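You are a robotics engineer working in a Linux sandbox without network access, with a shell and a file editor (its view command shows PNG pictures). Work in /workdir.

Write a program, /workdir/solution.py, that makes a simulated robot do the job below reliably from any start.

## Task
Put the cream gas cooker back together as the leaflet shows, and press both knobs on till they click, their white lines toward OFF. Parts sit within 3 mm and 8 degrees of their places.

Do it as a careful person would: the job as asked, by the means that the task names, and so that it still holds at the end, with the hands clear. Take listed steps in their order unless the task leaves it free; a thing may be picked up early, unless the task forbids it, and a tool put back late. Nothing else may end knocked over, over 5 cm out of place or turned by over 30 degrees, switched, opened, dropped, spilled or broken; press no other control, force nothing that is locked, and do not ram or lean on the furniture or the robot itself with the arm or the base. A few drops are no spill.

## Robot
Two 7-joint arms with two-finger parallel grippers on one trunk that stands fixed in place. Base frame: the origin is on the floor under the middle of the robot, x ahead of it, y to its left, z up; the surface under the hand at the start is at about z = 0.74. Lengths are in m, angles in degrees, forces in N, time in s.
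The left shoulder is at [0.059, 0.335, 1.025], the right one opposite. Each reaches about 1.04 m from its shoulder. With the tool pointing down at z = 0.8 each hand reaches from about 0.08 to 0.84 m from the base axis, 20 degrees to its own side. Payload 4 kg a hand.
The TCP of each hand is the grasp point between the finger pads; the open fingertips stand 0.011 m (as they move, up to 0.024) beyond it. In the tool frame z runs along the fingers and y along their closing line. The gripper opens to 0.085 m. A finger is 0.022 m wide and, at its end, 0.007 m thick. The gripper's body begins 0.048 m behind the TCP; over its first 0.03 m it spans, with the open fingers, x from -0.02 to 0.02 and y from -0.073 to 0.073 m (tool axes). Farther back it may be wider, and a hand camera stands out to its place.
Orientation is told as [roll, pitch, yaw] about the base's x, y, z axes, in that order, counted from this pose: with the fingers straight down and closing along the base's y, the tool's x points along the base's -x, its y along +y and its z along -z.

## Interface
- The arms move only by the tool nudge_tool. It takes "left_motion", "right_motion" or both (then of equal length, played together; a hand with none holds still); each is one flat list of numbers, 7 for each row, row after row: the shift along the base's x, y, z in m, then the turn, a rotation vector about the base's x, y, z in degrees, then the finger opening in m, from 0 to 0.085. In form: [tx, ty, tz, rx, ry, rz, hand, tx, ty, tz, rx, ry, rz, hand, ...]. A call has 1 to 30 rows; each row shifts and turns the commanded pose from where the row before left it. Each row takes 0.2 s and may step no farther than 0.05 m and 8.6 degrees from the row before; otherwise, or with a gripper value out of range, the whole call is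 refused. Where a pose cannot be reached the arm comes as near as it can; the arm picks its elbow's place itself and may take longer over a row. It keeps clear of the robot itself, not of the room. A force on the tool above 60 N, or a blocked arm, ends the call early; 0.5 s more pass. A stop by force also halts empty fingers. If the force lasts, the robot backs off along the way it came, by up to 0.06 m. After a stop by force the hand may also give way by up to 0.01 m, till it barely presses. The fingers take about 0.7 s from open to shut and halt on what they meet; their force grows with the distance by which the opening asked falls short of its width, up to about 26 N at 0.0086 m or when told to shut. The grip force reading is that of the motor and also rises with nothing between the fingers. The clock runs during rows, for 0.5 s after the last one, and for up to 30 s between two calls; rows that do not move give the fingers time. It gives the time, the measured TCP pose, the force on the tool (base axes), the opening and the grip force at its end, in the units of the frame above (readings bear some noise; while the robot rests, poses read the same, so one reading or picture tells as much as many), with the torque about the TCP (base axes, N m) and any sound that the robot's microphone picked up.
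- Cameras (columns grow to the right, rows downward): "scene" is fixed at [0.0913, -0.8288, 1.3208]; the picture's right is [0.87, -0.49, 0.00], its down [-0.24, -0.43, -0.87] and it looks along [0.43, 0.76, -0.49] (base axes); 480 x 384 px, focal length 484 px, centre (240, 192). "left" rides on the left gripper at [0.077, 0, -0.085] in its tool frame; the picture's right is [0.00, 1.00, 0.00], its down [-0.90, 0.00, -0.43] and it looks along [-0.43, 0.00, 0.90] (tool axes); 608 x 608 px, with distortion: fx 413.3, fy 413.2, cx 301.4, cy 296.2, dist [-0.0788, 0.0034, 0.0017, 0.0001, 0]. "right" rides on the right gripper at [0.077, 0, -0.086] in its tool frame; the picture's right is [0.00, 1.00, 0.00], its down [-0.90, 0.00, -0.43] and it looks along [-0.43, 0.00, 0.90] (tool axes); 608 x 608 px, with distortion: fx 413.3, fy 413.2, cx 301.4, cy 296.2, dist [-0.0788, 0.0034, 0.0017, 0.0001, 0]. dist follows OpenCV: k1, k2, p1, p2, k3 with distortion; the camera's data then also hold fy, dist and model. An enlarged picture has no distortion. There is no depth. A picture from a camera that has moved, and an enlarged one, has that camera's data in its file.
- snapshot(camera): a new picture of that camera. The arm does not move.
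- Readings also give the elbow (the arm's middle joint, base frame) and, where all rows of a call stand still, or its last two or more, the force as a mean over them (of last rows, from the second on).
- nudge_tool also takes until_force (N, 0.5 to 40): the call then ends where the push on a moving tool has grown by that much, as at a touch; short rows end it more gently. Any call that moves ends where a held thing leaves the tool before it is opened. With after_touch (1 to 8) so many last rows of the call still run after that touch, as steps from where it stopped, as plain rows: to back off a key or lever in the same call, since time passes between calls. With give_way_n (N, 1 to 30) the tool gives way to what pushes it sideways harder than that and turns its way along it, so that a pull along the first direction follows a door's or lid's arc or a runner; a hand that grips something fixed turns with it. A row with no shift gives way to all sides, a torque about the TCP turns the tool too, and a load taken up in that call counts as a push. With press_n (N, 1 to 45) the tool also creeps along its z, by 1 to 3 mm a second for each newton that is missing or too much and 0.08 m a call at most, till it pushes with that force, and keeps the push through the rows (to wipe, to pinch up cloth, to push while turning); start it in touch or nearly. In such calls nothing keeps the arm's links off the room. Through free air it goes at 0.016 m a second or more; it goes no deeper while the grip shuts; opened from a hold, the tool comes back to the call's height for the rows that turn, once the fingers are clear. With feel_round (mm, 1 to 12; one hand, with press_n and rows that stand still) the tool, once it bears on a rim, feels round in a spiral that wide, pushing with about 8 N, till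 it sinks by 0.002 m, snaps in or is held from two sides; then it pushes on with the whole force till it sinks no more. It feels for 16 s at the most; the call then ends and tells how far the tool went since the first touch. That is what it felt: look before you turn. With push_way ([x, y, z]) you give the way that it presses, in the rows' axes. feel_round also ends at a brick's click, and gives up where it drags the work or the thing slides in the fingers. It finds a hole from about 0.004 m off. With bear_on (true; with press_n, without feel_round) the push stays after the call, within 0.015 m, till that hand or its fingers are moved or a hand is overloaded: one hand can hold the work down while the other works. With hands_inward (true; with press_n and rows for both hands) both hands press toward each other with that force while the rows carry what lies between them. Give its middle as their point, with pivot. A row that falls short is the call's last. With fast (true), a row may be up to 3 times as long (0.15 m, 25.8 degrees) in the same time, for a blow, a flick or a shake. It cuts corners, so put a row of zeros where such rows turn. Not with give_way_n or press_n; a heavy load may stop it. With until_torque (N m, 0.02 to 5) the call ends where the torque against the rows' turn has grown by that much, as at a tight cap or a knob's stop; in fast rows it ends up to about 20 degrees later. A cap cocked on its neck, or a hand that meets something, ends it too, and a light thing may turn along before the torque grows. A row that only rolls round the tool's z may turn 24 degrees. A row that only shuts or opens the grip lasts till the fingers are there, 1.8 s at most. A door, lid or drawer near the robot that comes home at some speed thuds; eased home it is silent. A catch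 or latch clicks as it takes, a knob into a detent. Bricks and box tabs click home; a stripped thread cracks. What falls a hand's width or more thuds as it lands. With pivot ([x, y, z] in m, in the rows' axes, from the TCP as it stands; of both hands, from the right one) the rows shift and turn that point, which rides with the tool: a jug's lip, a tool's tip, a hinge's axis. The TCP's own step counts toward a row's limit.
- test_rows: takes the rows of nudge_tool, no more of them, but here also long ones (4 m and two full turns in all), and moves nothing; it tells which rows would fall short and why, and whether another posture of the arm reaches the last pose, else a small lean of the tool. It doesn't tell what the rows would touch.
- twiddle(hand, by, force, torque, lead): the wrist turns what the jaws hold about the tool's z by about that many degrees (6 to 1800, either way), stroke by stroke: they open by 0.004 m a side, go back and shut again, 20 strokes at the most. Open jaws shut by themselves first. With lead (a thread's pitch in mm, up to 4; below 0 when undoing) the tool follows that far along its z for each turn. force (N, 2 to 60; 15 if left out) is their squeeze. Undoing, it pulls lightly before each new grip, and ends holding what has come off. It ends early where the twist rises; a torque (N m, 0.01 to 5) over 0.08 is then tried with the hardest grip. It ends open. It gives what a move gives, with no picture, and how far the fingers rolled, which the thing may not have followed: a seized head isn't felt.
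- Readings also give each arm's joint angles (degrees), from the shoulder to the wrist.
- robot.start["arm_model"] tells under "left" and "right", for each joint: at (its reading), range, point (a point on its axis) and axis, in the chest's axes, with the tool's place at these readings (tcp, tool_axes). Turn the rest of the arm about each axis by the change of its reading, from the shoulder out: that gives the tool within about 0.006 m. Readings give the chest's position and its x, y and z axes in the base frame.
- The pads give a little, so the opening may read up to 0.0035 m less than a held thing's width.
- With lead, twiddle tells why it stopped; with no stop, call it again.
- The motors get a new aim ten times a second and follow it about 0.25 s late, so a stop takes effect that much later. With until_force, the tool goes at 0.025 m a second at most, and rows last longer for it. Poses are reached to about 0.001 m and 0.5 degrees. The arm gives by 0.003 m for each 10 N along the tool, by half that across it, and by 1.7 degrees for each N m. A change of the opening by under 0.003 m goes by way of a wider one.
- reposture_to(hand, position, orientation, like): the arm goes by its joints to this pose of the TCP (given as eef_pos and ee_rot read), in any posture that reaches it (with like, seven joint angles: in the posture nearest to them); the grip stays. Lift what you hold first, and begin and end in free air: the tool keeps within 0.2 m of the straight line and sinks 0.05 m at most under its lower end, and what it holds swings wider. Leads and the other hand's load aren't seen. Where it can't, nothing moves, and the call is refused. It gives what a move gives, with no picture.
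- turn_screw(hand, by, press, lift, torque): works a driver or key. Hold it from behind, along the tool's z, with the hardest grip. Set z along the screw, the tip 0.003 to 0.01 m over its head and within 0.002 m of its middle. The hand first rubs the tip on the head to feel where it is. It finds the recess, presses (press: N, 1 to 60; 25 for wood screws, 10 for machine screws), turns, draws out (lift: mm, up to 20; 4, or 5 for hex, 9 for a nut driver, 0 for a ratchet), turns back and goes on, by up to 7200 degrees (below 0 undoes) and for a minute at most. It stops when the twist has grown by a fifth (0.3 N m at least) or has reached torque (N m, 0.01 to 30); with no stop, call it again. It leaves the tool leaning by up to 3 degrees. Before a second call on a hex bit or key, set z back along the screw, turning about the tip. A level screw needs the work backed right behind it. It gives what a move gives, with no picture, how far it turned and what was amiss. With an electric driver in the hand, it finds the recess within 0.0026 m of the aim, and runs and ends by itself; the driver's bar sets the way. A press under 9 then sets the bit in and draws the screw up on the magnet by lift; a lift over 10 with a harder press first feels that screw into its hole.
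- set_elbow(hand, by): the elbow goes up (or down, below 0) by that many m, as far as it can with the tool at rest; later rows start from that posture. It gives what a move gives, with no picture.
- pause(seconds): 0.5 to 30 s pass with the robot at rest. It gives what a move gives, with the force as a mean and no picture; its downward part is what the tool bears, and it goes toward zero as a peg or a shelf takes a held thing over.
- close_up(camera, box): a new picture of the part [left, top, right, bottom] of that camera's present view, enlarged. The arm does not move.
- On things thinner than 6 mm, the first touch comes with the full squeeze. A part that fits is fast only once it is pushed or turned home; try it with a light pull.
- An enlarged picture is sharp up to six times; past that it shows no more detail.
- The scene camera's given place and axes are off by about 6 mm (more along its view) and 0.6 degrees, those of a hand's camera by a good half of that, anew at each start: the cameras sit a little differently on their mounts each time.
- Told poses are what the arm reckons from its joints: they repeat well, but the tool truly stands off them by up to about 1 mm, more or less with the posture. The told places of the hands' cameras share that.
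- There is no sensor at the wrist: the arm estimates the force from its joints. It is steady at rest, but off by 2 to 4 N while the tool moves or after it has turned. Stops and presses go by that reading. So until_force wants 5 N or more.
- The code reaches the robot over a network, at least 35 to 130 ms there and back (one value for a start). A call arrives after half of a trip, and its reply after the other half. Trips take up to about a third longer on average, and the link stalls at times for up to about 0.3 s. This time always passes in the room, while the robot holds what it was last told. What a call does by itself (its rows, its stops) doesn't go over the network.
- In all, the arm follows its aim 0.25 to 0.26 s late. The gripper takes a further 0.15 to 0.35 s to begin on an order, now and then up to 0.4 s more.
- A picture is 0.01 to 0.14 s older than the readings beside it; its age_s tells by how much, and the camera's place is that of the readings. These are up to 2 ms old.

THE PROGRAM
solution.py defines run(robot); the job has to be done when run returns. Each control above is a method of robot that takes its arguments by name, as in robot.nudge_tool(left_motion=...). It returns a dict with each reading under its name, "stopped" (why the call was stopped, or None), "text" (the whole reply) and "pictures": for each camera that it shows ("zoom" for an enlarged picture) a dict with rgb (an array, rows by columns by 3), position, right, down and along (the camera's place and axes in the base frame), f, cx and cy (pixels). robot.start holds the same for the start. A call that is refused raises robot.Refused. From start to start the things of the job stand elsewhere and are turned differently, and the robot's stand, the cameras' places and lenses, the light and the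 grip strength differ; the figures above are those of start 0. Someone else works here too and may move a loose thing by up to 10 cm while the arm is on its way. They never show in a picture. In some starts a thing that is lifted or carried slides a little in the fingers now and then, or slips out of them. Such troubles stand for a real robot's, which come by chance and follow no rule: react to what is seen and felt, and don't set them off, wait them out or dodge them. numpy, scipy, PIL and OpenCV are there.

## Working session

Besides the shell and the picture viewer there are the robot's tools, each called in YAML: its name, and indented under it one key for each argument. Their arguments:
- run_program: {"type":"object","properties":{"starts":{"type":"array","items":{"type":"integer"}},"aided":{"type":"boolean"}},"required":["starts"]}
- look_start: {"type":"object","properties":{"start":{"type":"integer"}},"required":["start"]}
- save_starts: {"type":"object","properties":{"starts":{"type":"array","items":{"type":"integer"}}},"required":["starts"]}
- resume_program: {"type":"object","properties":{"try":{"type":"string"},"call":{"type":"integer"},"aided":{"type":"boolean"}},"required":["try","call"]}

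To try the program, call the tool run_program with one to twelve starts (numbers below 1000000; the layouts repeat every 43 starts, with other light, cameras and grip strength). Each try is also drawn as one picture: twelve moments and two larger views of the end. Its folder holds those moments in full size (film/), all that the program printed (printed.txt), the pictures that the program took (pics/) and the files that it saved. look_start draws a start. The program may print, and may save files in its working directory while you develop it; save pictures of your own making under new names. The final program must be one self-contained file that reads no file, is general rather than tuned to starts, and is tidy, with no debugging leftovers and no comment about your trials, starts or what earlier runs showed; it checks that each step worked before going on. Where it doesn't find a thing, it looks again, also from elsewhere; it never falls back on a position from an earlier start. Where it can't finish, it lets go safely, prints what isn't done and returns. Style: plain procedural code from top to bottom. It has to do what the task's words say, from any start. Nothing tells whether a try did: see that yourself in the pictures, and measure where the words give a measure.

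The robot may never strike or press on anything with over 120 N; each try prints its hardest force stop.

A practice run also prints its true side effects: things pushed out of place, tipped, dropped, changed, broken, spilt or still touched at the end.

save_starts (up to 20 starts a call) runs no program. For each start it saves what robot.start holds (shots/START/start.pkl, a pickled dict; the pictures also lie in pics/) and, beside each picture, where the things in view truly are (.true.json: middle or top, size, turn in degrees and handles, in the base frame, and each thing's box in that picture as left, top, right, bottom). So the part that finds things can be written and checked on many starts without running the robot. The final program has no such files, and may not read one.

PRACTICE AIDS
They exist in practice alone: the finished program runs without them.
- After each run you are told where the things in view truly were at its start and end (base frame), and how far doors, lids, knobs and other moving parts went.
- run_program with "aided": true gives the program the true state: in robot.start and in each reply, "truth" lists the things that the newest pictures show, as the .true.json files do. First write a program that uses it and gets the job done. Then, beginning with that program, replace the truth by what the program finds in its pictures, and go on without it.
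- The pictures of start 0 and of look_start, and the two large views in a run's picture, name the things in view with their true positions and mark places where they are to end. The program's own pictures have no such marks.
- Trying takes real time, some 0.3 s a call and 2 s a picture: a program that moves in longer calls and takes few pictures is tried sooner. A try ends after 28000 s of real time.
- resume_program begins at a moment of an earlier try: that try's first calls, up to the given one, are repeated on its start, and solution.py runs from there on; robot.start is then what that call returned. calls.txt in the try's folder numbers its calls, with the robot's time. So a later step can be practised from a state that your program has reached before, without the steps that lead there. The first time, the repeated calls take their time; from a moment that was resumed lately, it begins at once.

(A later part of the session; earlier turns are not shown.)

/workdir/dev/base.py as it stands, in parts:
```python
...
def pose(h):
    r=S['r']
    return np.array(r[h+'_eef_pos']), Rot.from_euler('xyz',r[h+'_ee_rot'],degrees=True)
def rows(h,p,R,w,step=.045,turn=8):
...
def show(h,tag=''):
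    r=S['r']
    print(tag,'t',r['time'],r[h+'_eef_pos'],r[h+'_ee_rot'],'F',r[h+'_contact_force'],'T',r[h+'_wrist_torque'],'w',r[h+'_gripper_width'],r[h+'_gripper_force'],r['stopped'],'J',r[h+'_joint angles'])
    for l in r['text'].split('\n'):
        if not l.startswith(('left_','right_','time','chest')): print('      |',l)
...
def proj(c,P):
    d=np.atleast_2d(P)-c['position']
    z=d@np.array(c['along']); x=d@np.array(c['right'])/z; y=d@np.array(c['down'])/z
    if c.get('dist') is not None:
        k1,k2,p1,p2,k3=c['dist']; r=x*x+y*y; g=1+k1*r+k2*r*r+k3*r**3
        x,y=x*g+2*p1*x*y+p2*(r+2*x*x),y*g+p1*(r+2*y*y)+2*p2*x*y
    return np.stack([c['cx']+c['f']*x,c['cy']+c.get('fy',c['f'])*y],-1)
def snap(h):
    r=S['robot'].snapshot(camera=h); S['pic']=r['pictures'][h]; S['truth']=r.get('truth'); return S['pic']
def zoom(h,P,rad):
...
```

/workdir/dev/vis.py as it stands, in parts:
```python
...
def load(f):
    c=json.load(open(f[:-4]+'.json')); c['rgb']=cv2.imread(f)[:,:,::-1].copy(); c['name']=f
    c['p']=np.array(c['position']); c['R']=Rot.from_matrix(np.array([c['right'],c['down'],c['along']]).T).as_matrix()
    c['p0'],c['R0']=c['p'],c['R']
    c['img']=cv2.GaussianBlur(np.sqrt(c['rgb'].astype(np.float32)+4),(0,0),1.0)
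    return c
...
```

View /workdir/dev/t.png

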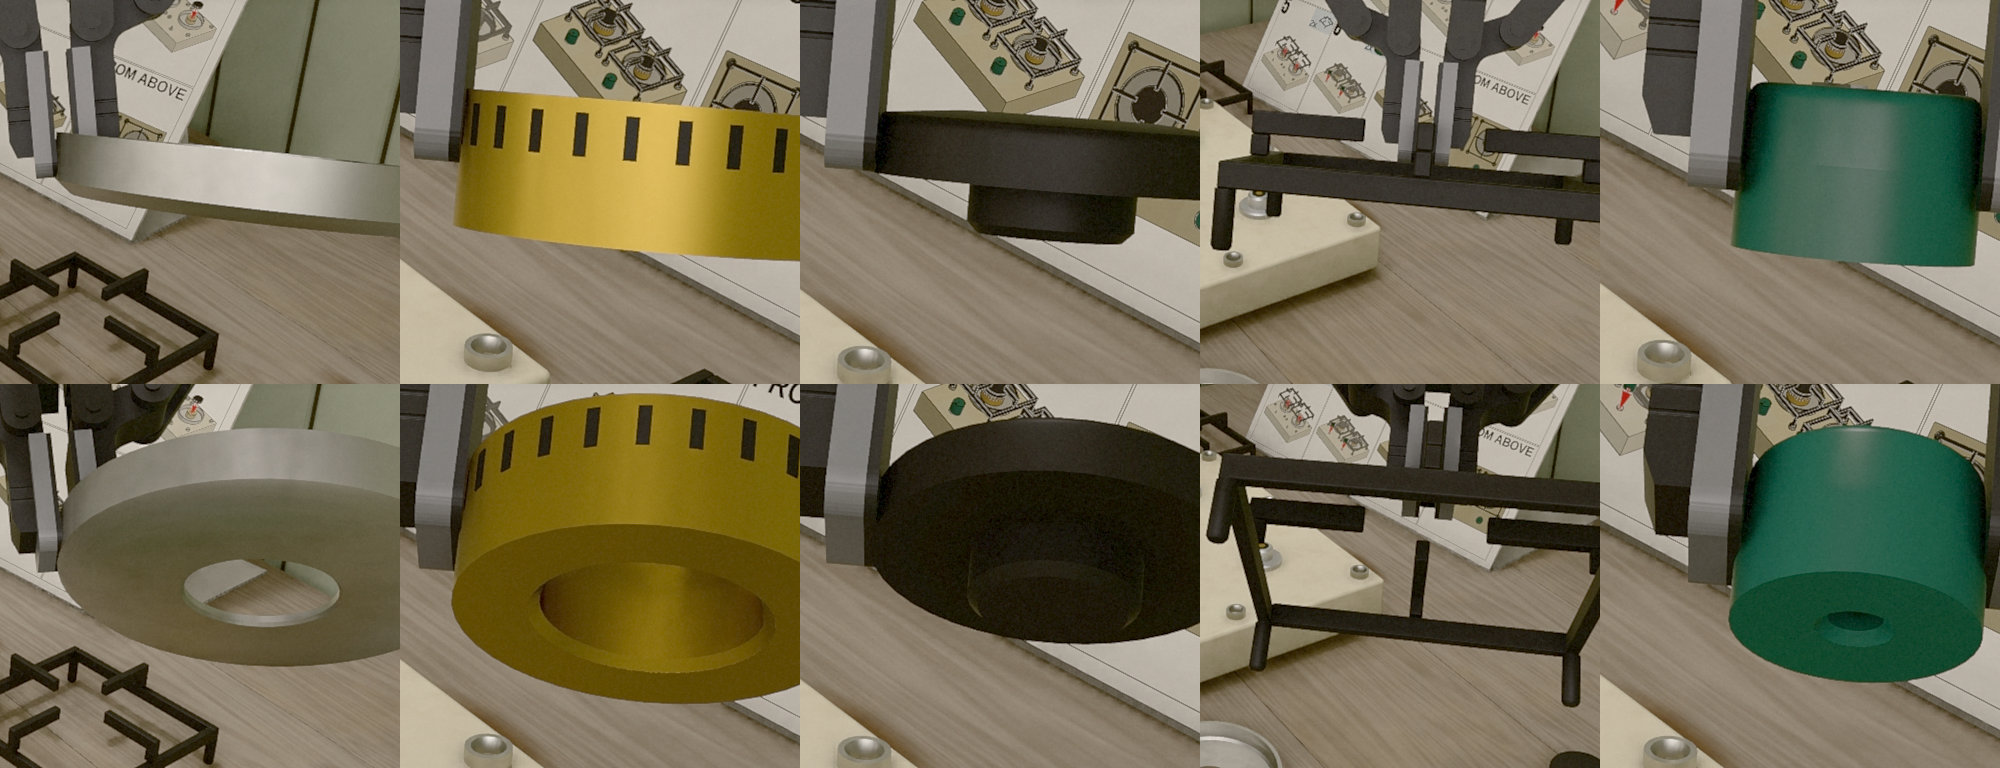

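```bash
cd /workdir; grep -o '{"name": "cooker leaflet[^}]*}' shots/*/pics/*.true.json | head -3; cat > dev/p1.py <<'E'
"""Reassemble the gas cooker: drip rings, crowns, caps, pan supports, knobs.

Poses are 4 x 4 matrices. A thing's frame lies at the middle of its foot, the cooker's on its top
between the burners. A hand's frame lies at the TCP, with z toward the wrist, y along the closing
line and the camera on the -x side. Shapes are written in mm, all else in m and degrees.
"""
import itertools

import cv2
import numpy as np
from scipy.optimize import least_squares
from scipy.spatial.transform import Rotation

MM = 0.001
TABLE = 0.74
HOB = TABLE + 0.055
SIDE = {"left": 1, "right": -1}


# ---------------------------------------------------------------- poses

def pose(x=0.0, y=0.0, z=0.0, roll=0.0, pitch=0.0, yaw=0.0):
    T = np.eye(4)
    T[:3, :3] = Rotation.from_euler("xyz", [roll, pitch, yaw], degrees=True).as_matrix()
    T[:3, 3] = x, y, z
    return T


def numbers(T):
    """The inverse of pose(): x, y, z, roll, pitch, yaw."""
    angles = np.arctan2([T[2, 1], -T[2, 0], T[1, 0]], [T[2, 2], np.hypot(*T[:2, 0]), T[0, 0]])
    return np.r_[T[:3, 3], np.degrees(angles)]


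def moved(T, shift, turn=(0, 0, 0)):
    """T shifted, and turned about its own origin by a rotation vector in radians."""
    T = T.copy()
    T[:3, :3] = Rotation.from_rotvec(turn).as_matrix() @ T[:3, :3]
    T[:3, 3] += shift
    return T


def raised(T, height):
    return moved(T, (0, 0, height))


def transform(T, points):
    return np.asarray(points) @ T[:3, :3].T + T[:3, 3]


def relative(frame, T):
    return np.linalg.solve(frame, T)


def tilt(T):
    return np.degrees(np.arccos(np.clip(T[2, 2], -1, 1)))


def apart(A, B):
    return np.linalg.norm(A[:2, 3] - B[:2, 3])


def unit(v):
    return v / np.maximum(np.linalg.norm(v, axis=-1, keepdims=True), 1e-12)


def wrap(angle, period=360):
    return (angle + period / 2) % period - period / 2


# ---------------------------------------------------------------- shapes
# An edge sample is four vectors: point, tangent, and the normals of the two faces that meet there.

def circle(radius, z, count=36):
    a = np.arange(count) * 2 * np.pi / count
    return np.c_[radius * np.cos(a), radius * np.sin(a), np.full(count, z)]


def grid(xs, ys, zs):
    return np.array(list(itertools.product(xs, ys, zs)), float)


def turned_edges(profile, x=0, y=0):
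    """Edge samples of a round body; its (r, z) profile runs outward, then up, then inward."""
    profile = np.array(profile, float)
    count = int(np.clip(3 * profile[:, 0].max(), 20, 72))
    runs = np.diff(profile, axis=0)
    normals = [circle(dz, -dr, count) for dr, dz in unit(runs)]
    tangent = np.cross([0, 0, 1], circle(1, 0, count))
    facet = tangent * np.tan(np.pi / count)
    samples = [np.stack([circle(r, z, count), tangent, a, b], 1)
               for (r, z), a, b in zip(profile[1:], normals, normals[1:])]
    for start, run, normal in zip(profile, runs, normals):
        steps = int(abs(run[1]) / 3)
        for k in range(steps):
            points = circle(*(start + run * (k + 0.5) / steps), count)
            samples.append(np.stack([points, circle(*unit(run), count), normal - facet, normal + facet], 1))
    samples = np.concatenate(samples)
    samples[:, 0] += x, y, 0
    return samples


def box_edges(box, rounding, spacing):
    low, high = np.array(box[0::2]) + 0.25 * rounding, np.array(box[1::2]) - 0.25 * rounding
    axes, samples = np.eye(3), []
    for (i, j, k), a, b in itertools.product([(0, 1, 2), (1, 2, 0), (2, 0, 1)], (-1, 1), (-1, 1)):
        steps = int((high[i] - low[i]) / spacing)
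        for step in range(steps):
            share = axes[i] * (step + 0.5) / steps + axes[j] * (a > 0) + axes[k] * (b > 0)
            samples.append([low + share * (high - low), axes[i], a * axes[j], b * axes[k]])
    return np.array(samples).reshape(-1, 4, 3)


def shape(colour, edges, inside, outside, boxes=(), tubes=(), creases=False, yaws=(0,), **sizes):
    """Boxes are (x0, x1, y0, y1, z0, z1), tubes (x, y, r0, r1, z0, z1). The points inside show
    the colour from above and those outside do not; creases tells whether inner edges show."""
    edges = np.concatenate(edges)
    edges[:, 0] *= MM
    return dict(colour=colour, edges=edges, inside=np.vstack(inside) * MM, outside=np.vstack(outside) * MM,
                boxes=np.array(boxes) * MM, tubes=np.array(tubes) * MM, creases=creases, yaws=yaws,
                **{name: size * MM for name, size in sizes.items()})


def ring_shape():
    profile = [(20.5, 0), (55, 0), (57.5, 18), (54.5, 18), (52, 2.5), (20.5, 2.5), (20.5, 0)]
    return shape("pale", [turned_edges(profile)], [circle(28, 2), circle(38, 2), circle(54, 18)],
                 [circle(12, 2), circle(66, 18)], tubes=[(0, 0, 20.5, 55, 0, 2.5), (0, 0, 54.5, 56, 0, 18)],
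                 creases=True, radius=58, height=18, width=6, depth=18)


def crown_shape(radius, bore):
    profile = [(bore, 0), (radius, 0), (radius, 20), (bore, 20), (bore, 1.5), (bore + 1.5, 0)]
    return shape("brass", [turned_edges(profile)], [circle(radius - 5, 20)], [circle(radius + 9, 20)],
                 tubes=[(0, 0, bore, radius, 0, 20)], creases=True,
                 radius=radius, height=20, width=2 * radius, depth=12)


def cap_shape(radius, spigot):
    profile = [(0, 0), (spigot - 1.5, 0), (spigot, 1.5), (spigot, 7), (radius, 7), (radius, 14.5),
               (radius - 0.45, 15.55), (radius - 1.5, 16), (0, 16)]
    return shape("dark", [turned_edges(profile)], [circle(radius - 5, 16), circle(8, 16)], [circle(radius + 8, 16)],
                 tubes=[(0, 0, -1, spigot - 1, 0, 7), (0, 0, -radius, radius, 7, 15.5)],
                 radius=radius, height=16, width=2 * radius, depth=7)


def knob_shape():
    profile = [(0, 0), (16, 0), (16, 12), (15.2, 20), (14.6, 21.4), (13.2, 22), (0, 22)]
    return shape("green", [turned_edges(profile)], [circle(10, 22), circle(5, 22)], [circle(25, 22)],
                 tubes=[(0, 0, -16, 16, 0, 12), (0, 0, -15, 15, 0, 21.5)], radius=16, height=22, width=32, depth=11)


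def support_shape():
    bars = []
    for x0, x1, y0, y1, z0, z1 in [(65, 71, -71, 71, 20, 29), (65, 71, -3, 3, 28, 41), (23, 71, -3, 3, 39, 48)]:
        bars += [(x0, x1, y0, y1, z0, z1), (-x1, -x0, y0, y1, z0, z1),
                 (y0, y1, x0, x1, z0, z1), (y0, y1, -x1, -x0, z0, z1)]
    feet = list(itertools.product((-68, 68), repeat=2))
    edges = [box_edges(bar, 0.8, 6) for bar in bars]
    edges += [turned_edges([(0, 0), (2.5, 0), (4, 2), (4, 20)], x, y) for x, y in feet]
    quarters = [pose(yaw=yaw) for yaw in (0, 90, 180, 270)]
    inside = np.vstack([grid([68], range(-66, 67, 6), [26]), grid(range(27, 70, 4), [0], [45])])
    outside = np.vstack([grid([56, 80], [-48, -36, -24, 24, 36, 48], [26]), grid([25, 35, 45], [-12, 12], [45])])
    return shape("dark", edges, [transform(T, inside) for T in quarters], [transform(T, outside) for T in quarters],
                 boxes=bars, tubes=[(x, y, -4, 4, 1, 20) for x, y in feet], yaws=range(-45, 45, 6),
                 radius=100, height=48, width=6, depth=7)


def cooker_shape():
    body = (-149, 85, -170, 170, -50, 0)
    edges, tubes = [box_edges(body, 4, 60)], []
    for y, stub in ((83, 15), (-83, 11)):
        edges.append(turned_edges([(20, 2), (20, 4.5), (18.5, 6), (stub, 6), (stub, 16), (stub - 2, 18),
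                                   (stub - 4, 18), (stub - 4, 17)], 0, y))
        edges.append(turned_edges([(9, 1), (9, 3), (3, 3), (3, 13), (2, 14), (0, 14)], -112.5, y))
        tubes += [(0, y, -20, 19, 0, 5.5), (0, y, -stub, stub - 0.5, 0, 17), (-112.5, y, -3, 3, 0, 13.5)]
        for dx, dy in itertools.product((-68, 68), repeat=2):
            edges.append(turned_edges([(9, 5), (9, 7), (6.8, 7), (6, 4.2)], dx, y + dy))
            tubes.append((dx, y + dy, 6.8, 9, 0, 7))
    inside = [grid(range(-140, 80, 12), [-160, 160], [0]), grid([-140, 76], range(-160, 161, 12), [0])]
    outside = [grid(range(-140, 80, 12), [-182, 182], [0]), grid([-161, 97], range(-160, 161, 12), [0])]
    return shape("pale", edges, inside, outside, [body], tubes, creases=True, yaws=range(-24, 25, 4), radius=230)


def leaflet_shape():
    """The card leans back from its lower edge, whose middle is the origin."""
    heights = range(10, 270, 20)
    inside = [grid([0.42 * z], range(-186, 187, 31), [z]) for z in heights[:6]]
    outside = [grid([0.42 * z], [-215, -205, 205, 215], [z]) for z in heights[:6]]
    outside.append(grid([-10], range(-190, 191, 10), [0]))
    return shape("pale", [np.zeros((0, 4, 3))], inside, outside, yaws=range(-21, 22, 3), radius=330,
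                 boxes=[(0.42 * z - 4, 150, -202, 202, 0, z + 10) for z in heights])


SHAPES = {"drip ring": ring_shape(), "large crown": crown_shape(28, 15.6), "small crown": crown_shape(22, 11.6),
          "large cap": cap_shape(30, 15), "small cap": cap_shape(24, 11), "pan support": support_shape(),
          "knob": knob_shape(), "cooker": cooker_shape(), "leaflet": leaflet_shape()}


def distance(kind, T, points):
    """Signed distance of points from a thing that stands at T."""
    x, y, z = np.moveaxis((points - T[:3, 3]) @ T[:3, :3], -1, 0).astype(np.float32)
    gaps = [[np.maximum(x0 - x, x - x1), np.maximum(y0 - y, y - y1), np.maximum(z0 - z, z - z1)]
            for x0, x1, y0, y1, z0, z1 in SHAPES[kind]["boxes"].tolist()]
    for cx, cy, r0, r1, z0, z1 in SHAPES[kind]["tubes"].tolist():
        r = np.hypot(x - cx, y - cy)
        gaps.append([r0 - r, r - r1, np.maximum(z0 - z, z - z1)])
    gaps = np.array(gaps)
    return (np.linalg.norm(np.maximum(gaps, 0), axis=1) + np.minimum(gaps.max(1), 0)).min(0)


def fingertip(opening):
    """How far the fingertips stand beyond the TCP; they swing on links."""
    return np.sqrt(0.05715 ** 2 - (opening / 2 - 0.0055) ** 2) - 0.0326


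def hand_blocks(opening):
    """The hand as blocks, each given by its lower and its upper rectangle (x0, x1, y0, y1, z)."""
    y, z = opening / 2 / MM, -fingertip(opening) / MM
    finger = np.array([[(-11, 11, y, y + 7.5, z), (-11, 11, y, y + 7.5, z + 38)],
                       [(-8, 8, y + 7, y + 14, z + 5), (-8, 8, y + 7, y + 15, z + 38)],
                       [(-14, 14, y, y + 18, z + 36), (-14, 14, y, y + 31, z + 46)],
                       [(-19, 19, y, y + 14, z + 41), (-19, 19, 6, 22, 80)],
                       [(-14, 14, y + 10, y + 33, z + 46), (-14, 14, 38, 64 + y / 4, 72 + y * 0.6)]])
    body = [[(-20, 20, -26, 26, 48), (-20, 20, -45, 45, 85)],
            [(-38, 58, -40, 40, 85), (-45, 58, -45, 45, 135)],
            [(-80, 46, -46, 46, 135), (-46, 46, -46, 46, 310)],
            [(-98, -62, -16, 16, 82), (-102, -62, -16, 16, 125)]]
    return np.concatenate([finger, finger * (1, 1, -1, -1, 1), body]) * MM


def block_points(block, counts=(2, 2, 2)):
    return np.vstack([grid(np.linspace(x0, x1, counts[0]), np.linspace(y0, y1, counts[1]), [z])
                      for x0, x1, y0, y1, z in np.linspace(*block, counts[2])])


# ---------------------------------------------------------------- pictures

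def project(view, points):
    x, y, depth = np.moveaxis((points - view["pose"][:3, 3]) @ view["pose"][:3, :3], -1, 0)
    depth = np.maximum(depth, np.hypot(x, y) / 1.6 + 1e-9)
    x, y = x / depth, y / depth
    k1, k2, p1, p2, k3 = view["dist"]
    r2 = x * x + y * y
    gain = 1 + r2 * (k1 + r2 * (k2 + r2 * k3))
    bent = [x * gain + 2 * p1 * x * y + p2 * (r2 + 2 * x * x), y * gain + 2 * p2 * x * y + p1 * (r2 + 2 * y * y)]
    return np.stack(bent, -1) * view["focal"] + view["centre"]


def sample(image, pixels):
    found = cv2.remap(image, np.float32(pixels).reshape(len(pixels), -1, 2), None, cv2.INTER_LINEAR)
    return found.reshape(pixels.shape[:-1] + image.shape[2:])


def make_view(picture, mount, hand_pose, opening):
    """A picture with its camera, its colour measures and a mask of what the hand leaves free."""
    told = pose(*picture["position"])
    told[:3, :3] = Rotation.from_matrix(np.transpose([picture[k] for k in ("right", "down", "along")])).as_matrix()
    rgb = cv2.GaussianBlur(np.float32(picture["rgb"]), (0, 0), 0.8)
    r, g, b = np.moveaxis(np.log(rgb + 6), -1, 0)
    light, yellow = (r + g + b) / 3, (r + g) / 2 - b
    view = dict(told=told, pose=told @ mount, hand=hand_pose, dist=picture.get("dist", np.zeros(5)),
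                focal=np.array([picture["f"], picture.get("fy", picture["f"])]),
                centre=np.array([picture["cx"], picture["cy"]]) - 0.5,
                rgb=rgb, dark=-light, brass=yellow, green=2.5 * (g - r), pale=0.6 * light - 3 * (r - g) - 0.7 * yellow)
    free = np.ones(light.shape, np.uint8)
    for block in hand_blocks(opening)[:11]:
        corners = project(view, transform(hand_pose, block_points(block)))
        cv2.fillConvexPoly(free, cv2.convexHull(np.int32(corners)), 0)
    view["free"] = np.float32(cv2.erode(free, np.ones((11, 11)), borderValue=0))
    return view


def edges_in_view(view, kind, T, hiders):
    """A thing's edge samples that a view shows: points, tangents, outward ways, whether they are
    its outline, and their share of those that a free view would show."""
    edges = SHAPES[kind]["edges"]
    eye = relative(T, view["pose"])[:3, 3]
    sight = unit(eye - edges[:, 0])
    facing = np.einsum("nij,nj->ni", edges[:, 2:], sight)
    rim = facing.prod(1) < 0
    crease = (facing.min(1) > 0.15) & (np.einsum("ni,ni->n", edges[:, 2], edges[:, 3]) < 0.75)
    keep = rim | (crease & SHAPES[kind]["creases"])
    edges, sight, rim = edges[keep], sight[keep], rim[keep]
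    outward = unit(edges[:, 2] + edges[:, 3])
    rays = sight[:, None] * np.r_[1:12:1.5, 12:90:3][:, None] * MM
    starts = (edges[:, 0] + outward * 0.8 * MM)[:, None]
    outline = rim & (distance(kind, np.eye(4), starts - rays).min(1) > 0)
    keep = (distance(kind, np.eye(4), starts + rays).min(1) > 0) & (outline | SHAPES[kind]["creases"])
    total = keep.sum()
    keep &= sample(view["free"], project(view, transform(T, edges[:, 0]))) > 0.99
    for other, place in hiders:
        if apart(T, place) < SHAPES[kind]["radius"] + SHAPES[other]["radius"] + 0.06:
            keep &= distance(other, place, transform(T, starts + rays[:, 2:])).min(1) > MM
    return edges[keep, 0], edges[keep, 1], outward[keep], outline[keep], keep.sum() / max(total, 1)


def match_edges(view, kind, T, samples, reach):
    """Look across each sample, up to reach pixels, for an edge in the picture. Gives the offsets,
    whether there is one, and how the offsets change with a shift and a turn of the thing."""
    points, tangents, outward, outline, _ = samples
    points = transform(T, points)
    pixels = project(view, points)
    slopes = (project(view, points[:, None] + np.eye(3) * 1e-4) - pixels[:, None]) / 1e-4
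    along = unit(np.einsum("ni,nij->nj", tangents @ T[:3, :3].T, slopes))
    across = along[:, ::-1] * (1, -1)
    across *= np.where(np.einsum("ni,nij,nj->n", outward @ T[:3, :3].T, slopes, across) < 0, -1, 1)[:, None]
    steps = np.arange(-reach - 2.5, reach + 2.6, 0.5)
    lines = pixels[:, None] + steps[:, None] * across[:, None]
    rgb, colour = sample(view["rgb"], lines), sample(view[SHAPES[kind]["colour"]], lines)
    contrast = np.linalg.norm(rgb[:, 6:-2] - rgb[:, 2:-6], axis=2)
    before, peak, after = contrast[:, :-2], contrast[:, 1:-1], contrast[:, 2:]
    drop = colour[:, 1:-9] - colour[:, 9:-1]
    strength = peak / (rgb[:, 5:-5].mean(2) + 25)
    if SHAPES[kind]["colour"] != "pale":
        strength = np.where(outline[:, None], drop / 2, strength)
    merit = np.sqrt(np.maximum(strength, 0)) * (strength > 0.07) * (peak >= before) * (peak > after)
    merit = merit * np.exp(-(steps[5:-5] / reach) ** 2) * (sample(view["free"], lines)[:, 5:-5] > 0)
    best = np.arange(len(points)), merit.argmax(1)
    bend = np.minimum(before[best] + after[best] - 2 * peak[best], -1e-6)
    offsets = steps[5:-5][best[1]] + np.clip(0.25 * (before[best] - after[best]) / bend, -0.25, 0.25)
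    by_shift = np.einsum("nij,nj->ni", slopes, across)
    return offsets, merit[best] > 0, np.c_[by_shift, np.cross(points - T[:3, 3], by_shift)]


# How far a fit may stray from its guess: x, y, z in m, then turns about them in radians.
FLAT = np.array([0.02, 0.02, 1e-5, 1e-5, 1e-5, 0.2])
NEAR = np.array([0.002, 0.002, 0.001, 0.005, 0.005, 0.01])
FREE = np.array([0.01, 0.01, 0.005, 0.1, 0.1, 0.1])


def fit(views, kind, guess, freedom, hiders=(), reach=12):
    """Draw a thing's edges onto those in the views. Gives its pose, the share of the edges in view
    that match, and the largest share of the thing that a view shows."""
    change, T, match, shown = np.zeros(6), guess, 0.0, 0.0
    for step, span in enumerate(np.maximum(np.round(reach * 0.7 ** np.arange(9)), 2)):
        if step % 4 == 0:
            samples = [edges_in_view(view, kind, T, hiders) for view in views]
            shown = max(s[4] for s in samples)
        found = [match_edges(view, kind, T, s, span) for view, s in zip(views, samples) if len(s[0]) > 12]
        if not found:
            return guess, 0.0, 0.0
        offsets, valid, slopes = (np.concatenate(column) for column in zip(*found))
        match = np.mean(valid & (abs(offsets) < 1))
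        if step == 3 and valid.mean() < 0.4:
            break
        update = np.zeros(6)
        for scale in (span / 2, span / 4, span / 5):
            weighted = slopes.T * valid / (1 + ((offsets - slopes @ update) / scale) ** 2) ** 2 / (2 * scale) ** 2
            update = np.linalg.solve(weighted @ slopes + np.diag(freedom ** -2.0),
                                     weighted @ offsets - change / freedom ** 2)
        change += update
        T = moved(guess, change[:3], change[3:])
    return T, match, shown


def candidates(views, kind, level, count):
    """The likeliest poses of a thing that stands at a height, going by its colour from above."""
    form, cell = SHAPES[kind], 0.003
    xs, ys = np.arange(0.2, 1.05, cell), np.arange(-0.66, 0.66, cell)
    marks = np.vstack([form["inside"], form["outside"]])
    weights = np.r_[[1 / len(form["inside"])] * len(form["inside"]), [-1 / len(form["outside"])] * len(form["outside"])]
    half = int(np.hypot(*marks[:, :2].T).max() / cell) + 1
    scores = np.zeros((len(form["yaws"]), len(xs), len(ys)))
    for z in np.unique(marks[:, 2]):
        plane = np.stack(np.meshgrid(xs, ys, [level + z], indexing="ij"), -1)[:, :, 0]
        total, cover = 0, 0
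        for view in views:
            pixels, colour = project(view, plane), view[form["colour"]]
            colour = np.clip(colour - np.median(colour[view["free"] > 0]), -0.8, 1.2)
            total, cover = total + sample(colour * view["free"], pixels), cover + sample(view["free"], pixels)
        for score, yaw in zip(scores, form["yaws"]):
            kernel, here = np.zeros((2 * half + 1,) * 2, np.float32), marks[:, 2] == z
            cells = np.round(transform(pose(yaw=yaw), marks[here])[:, :2] / cell).astype(int) + half
            np.add.at(kernel, tuple(cells.T), weights[here])
            score += cv2.filter2D(total / np.maximum(cover, 1), -1, kernel, borderType=cv2.BORDER_CONSTANT)
    found = []
    while len(found) < count and scores.max() > 0.12:
        k, i, j = np.unravel_index(scores.argmax(), scores.shape)
        found.append(pose(xs[i], ys[j], level, yaw=form["yaws"][k]))
        scores[:, max(i - 7, 0):i + 8, max(j - 7, 0):j + 8] = 0
    return found
E
cat > dev/h.py <<'E'
import sys,json,glob,pickle,time,re
sys.path.insert(0,'/workdir/dev')
from p1 import *
np.set_printoptions(suppress=True,linewidth=170,precision=2)
KIND={'steel drip ring':'drip ring','large brass burner crown':'large crown','small brass burner crown':'small crown','large black burner cap':'large cap','small black burner cap':'small cap','iron pan support':'pan support','green cooker knob':'knob','cooker leaflet':'leaflet'}
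a_=np.radians(25.4)
CAM=np.eye(4); CAM[:3,:3]=np.array([[0,1,0],[np.cos(a_),0,np.sin(a_)],[np.sin(a_),0,-np.cos(a_)]]).T; CAM[:3,3]=(-.0765,0,.0853)
def pic(f):
    c=json.load(open(f[:-4]+'.json')); c['rgb']=cv2.imread(f)[:,:,::-1].copy(); return c
def lview(f,w=.085,mount=np.eye(4)):
    c=pic(f); told=pose(*c['position']); told[:3,:3]=np.transpose([c[k] for k in('right','down','along')])
    v=make_view(c,mount,told@np.linalg.inv(CAM),w); v['name']=f; return v
def rview(run,i,w=.085,mounts=None):
    f=glob.glob(f'/workdir/runs/{run:03d}_*/pics/{i:03d}_*.png')[0]
    return lview(f,w,np.eye(4) if mounts is None else mounts['left' if 'left' in f else 'right'] if isinstance(mounts,dict) else mounts)
def sview(s,h):
    d=pickle.load(open(f'/workdir/shots/{s}/start.pkl','rb'))
    return make_view(d['pictures'][h],np.eye(4),pose(*d[h+'_eef_pos'],*d[h+'_ee_rot']),.085)
def struth(s):
    th={}
    for c in ('scene','left','right'):
        for t in json.load(open(f'/workdir/shots/{s%43}/pics/000_{c}.true.json'))['things']: th[tuple(t['centre'])]=t
    return [(KIND[t['name']],pose(*t['centre'][:2],.74,yaw=t['yaw']+90)) for t in th.values()]
def overlay(v,items,hiders=(),k=2):
    im=(255*(v['rgb'][:,:,::-1]/255.)**.6).astype(np.uint8); im=cv2.resize(im,None,fx=k,fy=k,interpolation=cv2.INTER_CUBIC)
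    cs,_=cv2.findContours(np.uint8(v['free']),cv2.RETR_LIST,cv2.CHAIN_APPROX_SIMPLE); cv2.drawContours(im,[c*k for c in cs],-1,(255,100,0),1)
    for kind,T in items:
        s=edges_in_view(v,kind,T,hiders) if kind!='leaflet' else None
        if s is None: P=np.vstack([SHAPES[kind]['inside'],SHAPES[kind]['outside']]); ok=np.arange(len(P))<len(SHAPES[kind]['inside'])
        else:
            P=s[0]
            if len(P)<2: continue
            o,va,_=match_edges(v,kind,T,s,2); ok=va&(abs(o)<1)
        for u,g in zip(project(v,transform(T,P)),ok): cv2.circle(im,tuple(int(x) for x in ((u+.5)*k-.5)*16),20 if s else 50,(0,255,0) if g else (0,0,255),-1,cv2.LINE_AA,4)
    return im
def tile(ims,cols,sz=608,out='/workdir/dev/t.png'):
    ims=[cv2.resize(i,(sz,sz),interpolation=cv2.INTER_AREA) for i in ims]
    while len(ims)%cols: ims.append(ims[0]*0)
    cv2.imwrite(out,np.vstack([np.hstack(ims[i:i+cols]) for i in range(0,len(ims),cols)]))
def mm(T): n=numbers(T); return np.round(np.r_[n[:3]*1000,n[3:]],1)
E
cat > dev/t1.py <<'E'
from h import *
ims=[]
for run,i,w,kind,g,fr in ((6,3,.085,'cooker',None,FREE),(8,161,.085,'pan support',None,FREE),(8,172,.006,'pan support',pose(.54,-.082,.837),FREE),(8,216,.032,'knob',pose(.426,.084,.839),FREE),(8,21,.03,'drip ring',None,FREE),(8,78,.056,'large crown',pose(.541,.084,.843),FREE)):
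    v=rview(run,i,w); t=time.time()
    if g is None: g=candidates([v],kind,HOB if kind=='cooker' else TABLE,1)[0]
    t1=time.time(); T,m,s=fit([v],kind,g,fr,reach=20); print(kind,mm(g),mm(T),m,s,t1-t,time.time()-t1)
    ims.append(overlay(v,[(kind,T)]))
tile(ims,3,660)
E
cd dev; python3 t1.py
```

```text
shots/11/pics/000_left.true.json:{"name": "cooker leaflet", "centre": [0.899, 0.038, 0.873], "size": [0.42, 0.193, 0.265], "yaw": -94.0, "tilt": 0, "foot_top_z": [0.74, 1.005], "box": [-17, 439, 322, 625]}
shots/11/pics/000_right.true.json:{"name": "cooker leaflet", "centre": [0.899, 0.038, 0.873], "size": [0.42, 0.193, 0.265], "yaw": -94.0, "tilt": 0, "foot_top_z": [0.74, 1.005], "box": [268, 425, 627, 625]}
shots/11/pics/000_scene.true.json:{"name": "cooker leaflet", "centre": [0.899, 0.038, 0.873], "size": [0.42, 0.193, 0.265], "yaw": -94.0, "tilt": 0, "foot_top_z": [0.74, 1.005], "box": [261, 94, 405, 223]}
cooker [539.  -6. 795.   0.  -0.   0.] [538.3   0.  792.1  -0.9   1.2  -0.1] 0.660759493670886 1.0 0.11681628227233887 0.11693978309631348
pan support [ 638. -246.  740.    0.   -0.    9.] [ 637.6 -245.9  739.9    0.3    0.3    6.9] 0.8167330677290837 1.0 0.17616558074951172 0.025534391403198242
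pan support [540. -82. 837.   0.  -0.   0.] [540.3 -81.7 837.1  -0.1   0.2   0.4] 0.8115183246073299 0.7126865671641791 1.6689300537109375e-06 0.049736976623535156
knob [426.  84. 839.   0.  -0.   0.] [426.   83.7 839.7   0.8  -1.3  -0. ] 0.5142857142857142 0.5833333333333334 1.9073486328125e-06 0.0071184635162353516
drip ring [ 374. -273.  740.    0.   -0.    0.] [ 371.4 -277.8  738.3   -0.2   -0.8   -0.5] 0.7194570135746606 0.8403041825095057 0.06130814552307129 0.034037113189697266
large crown [541.  84. 843.   0.  -0.   0.] [539.6  84.6 839.8   0.1   0.1   0.9] 0.9230769230769231 0.875 1.430511474609375e-06 0.012662887573242188
```

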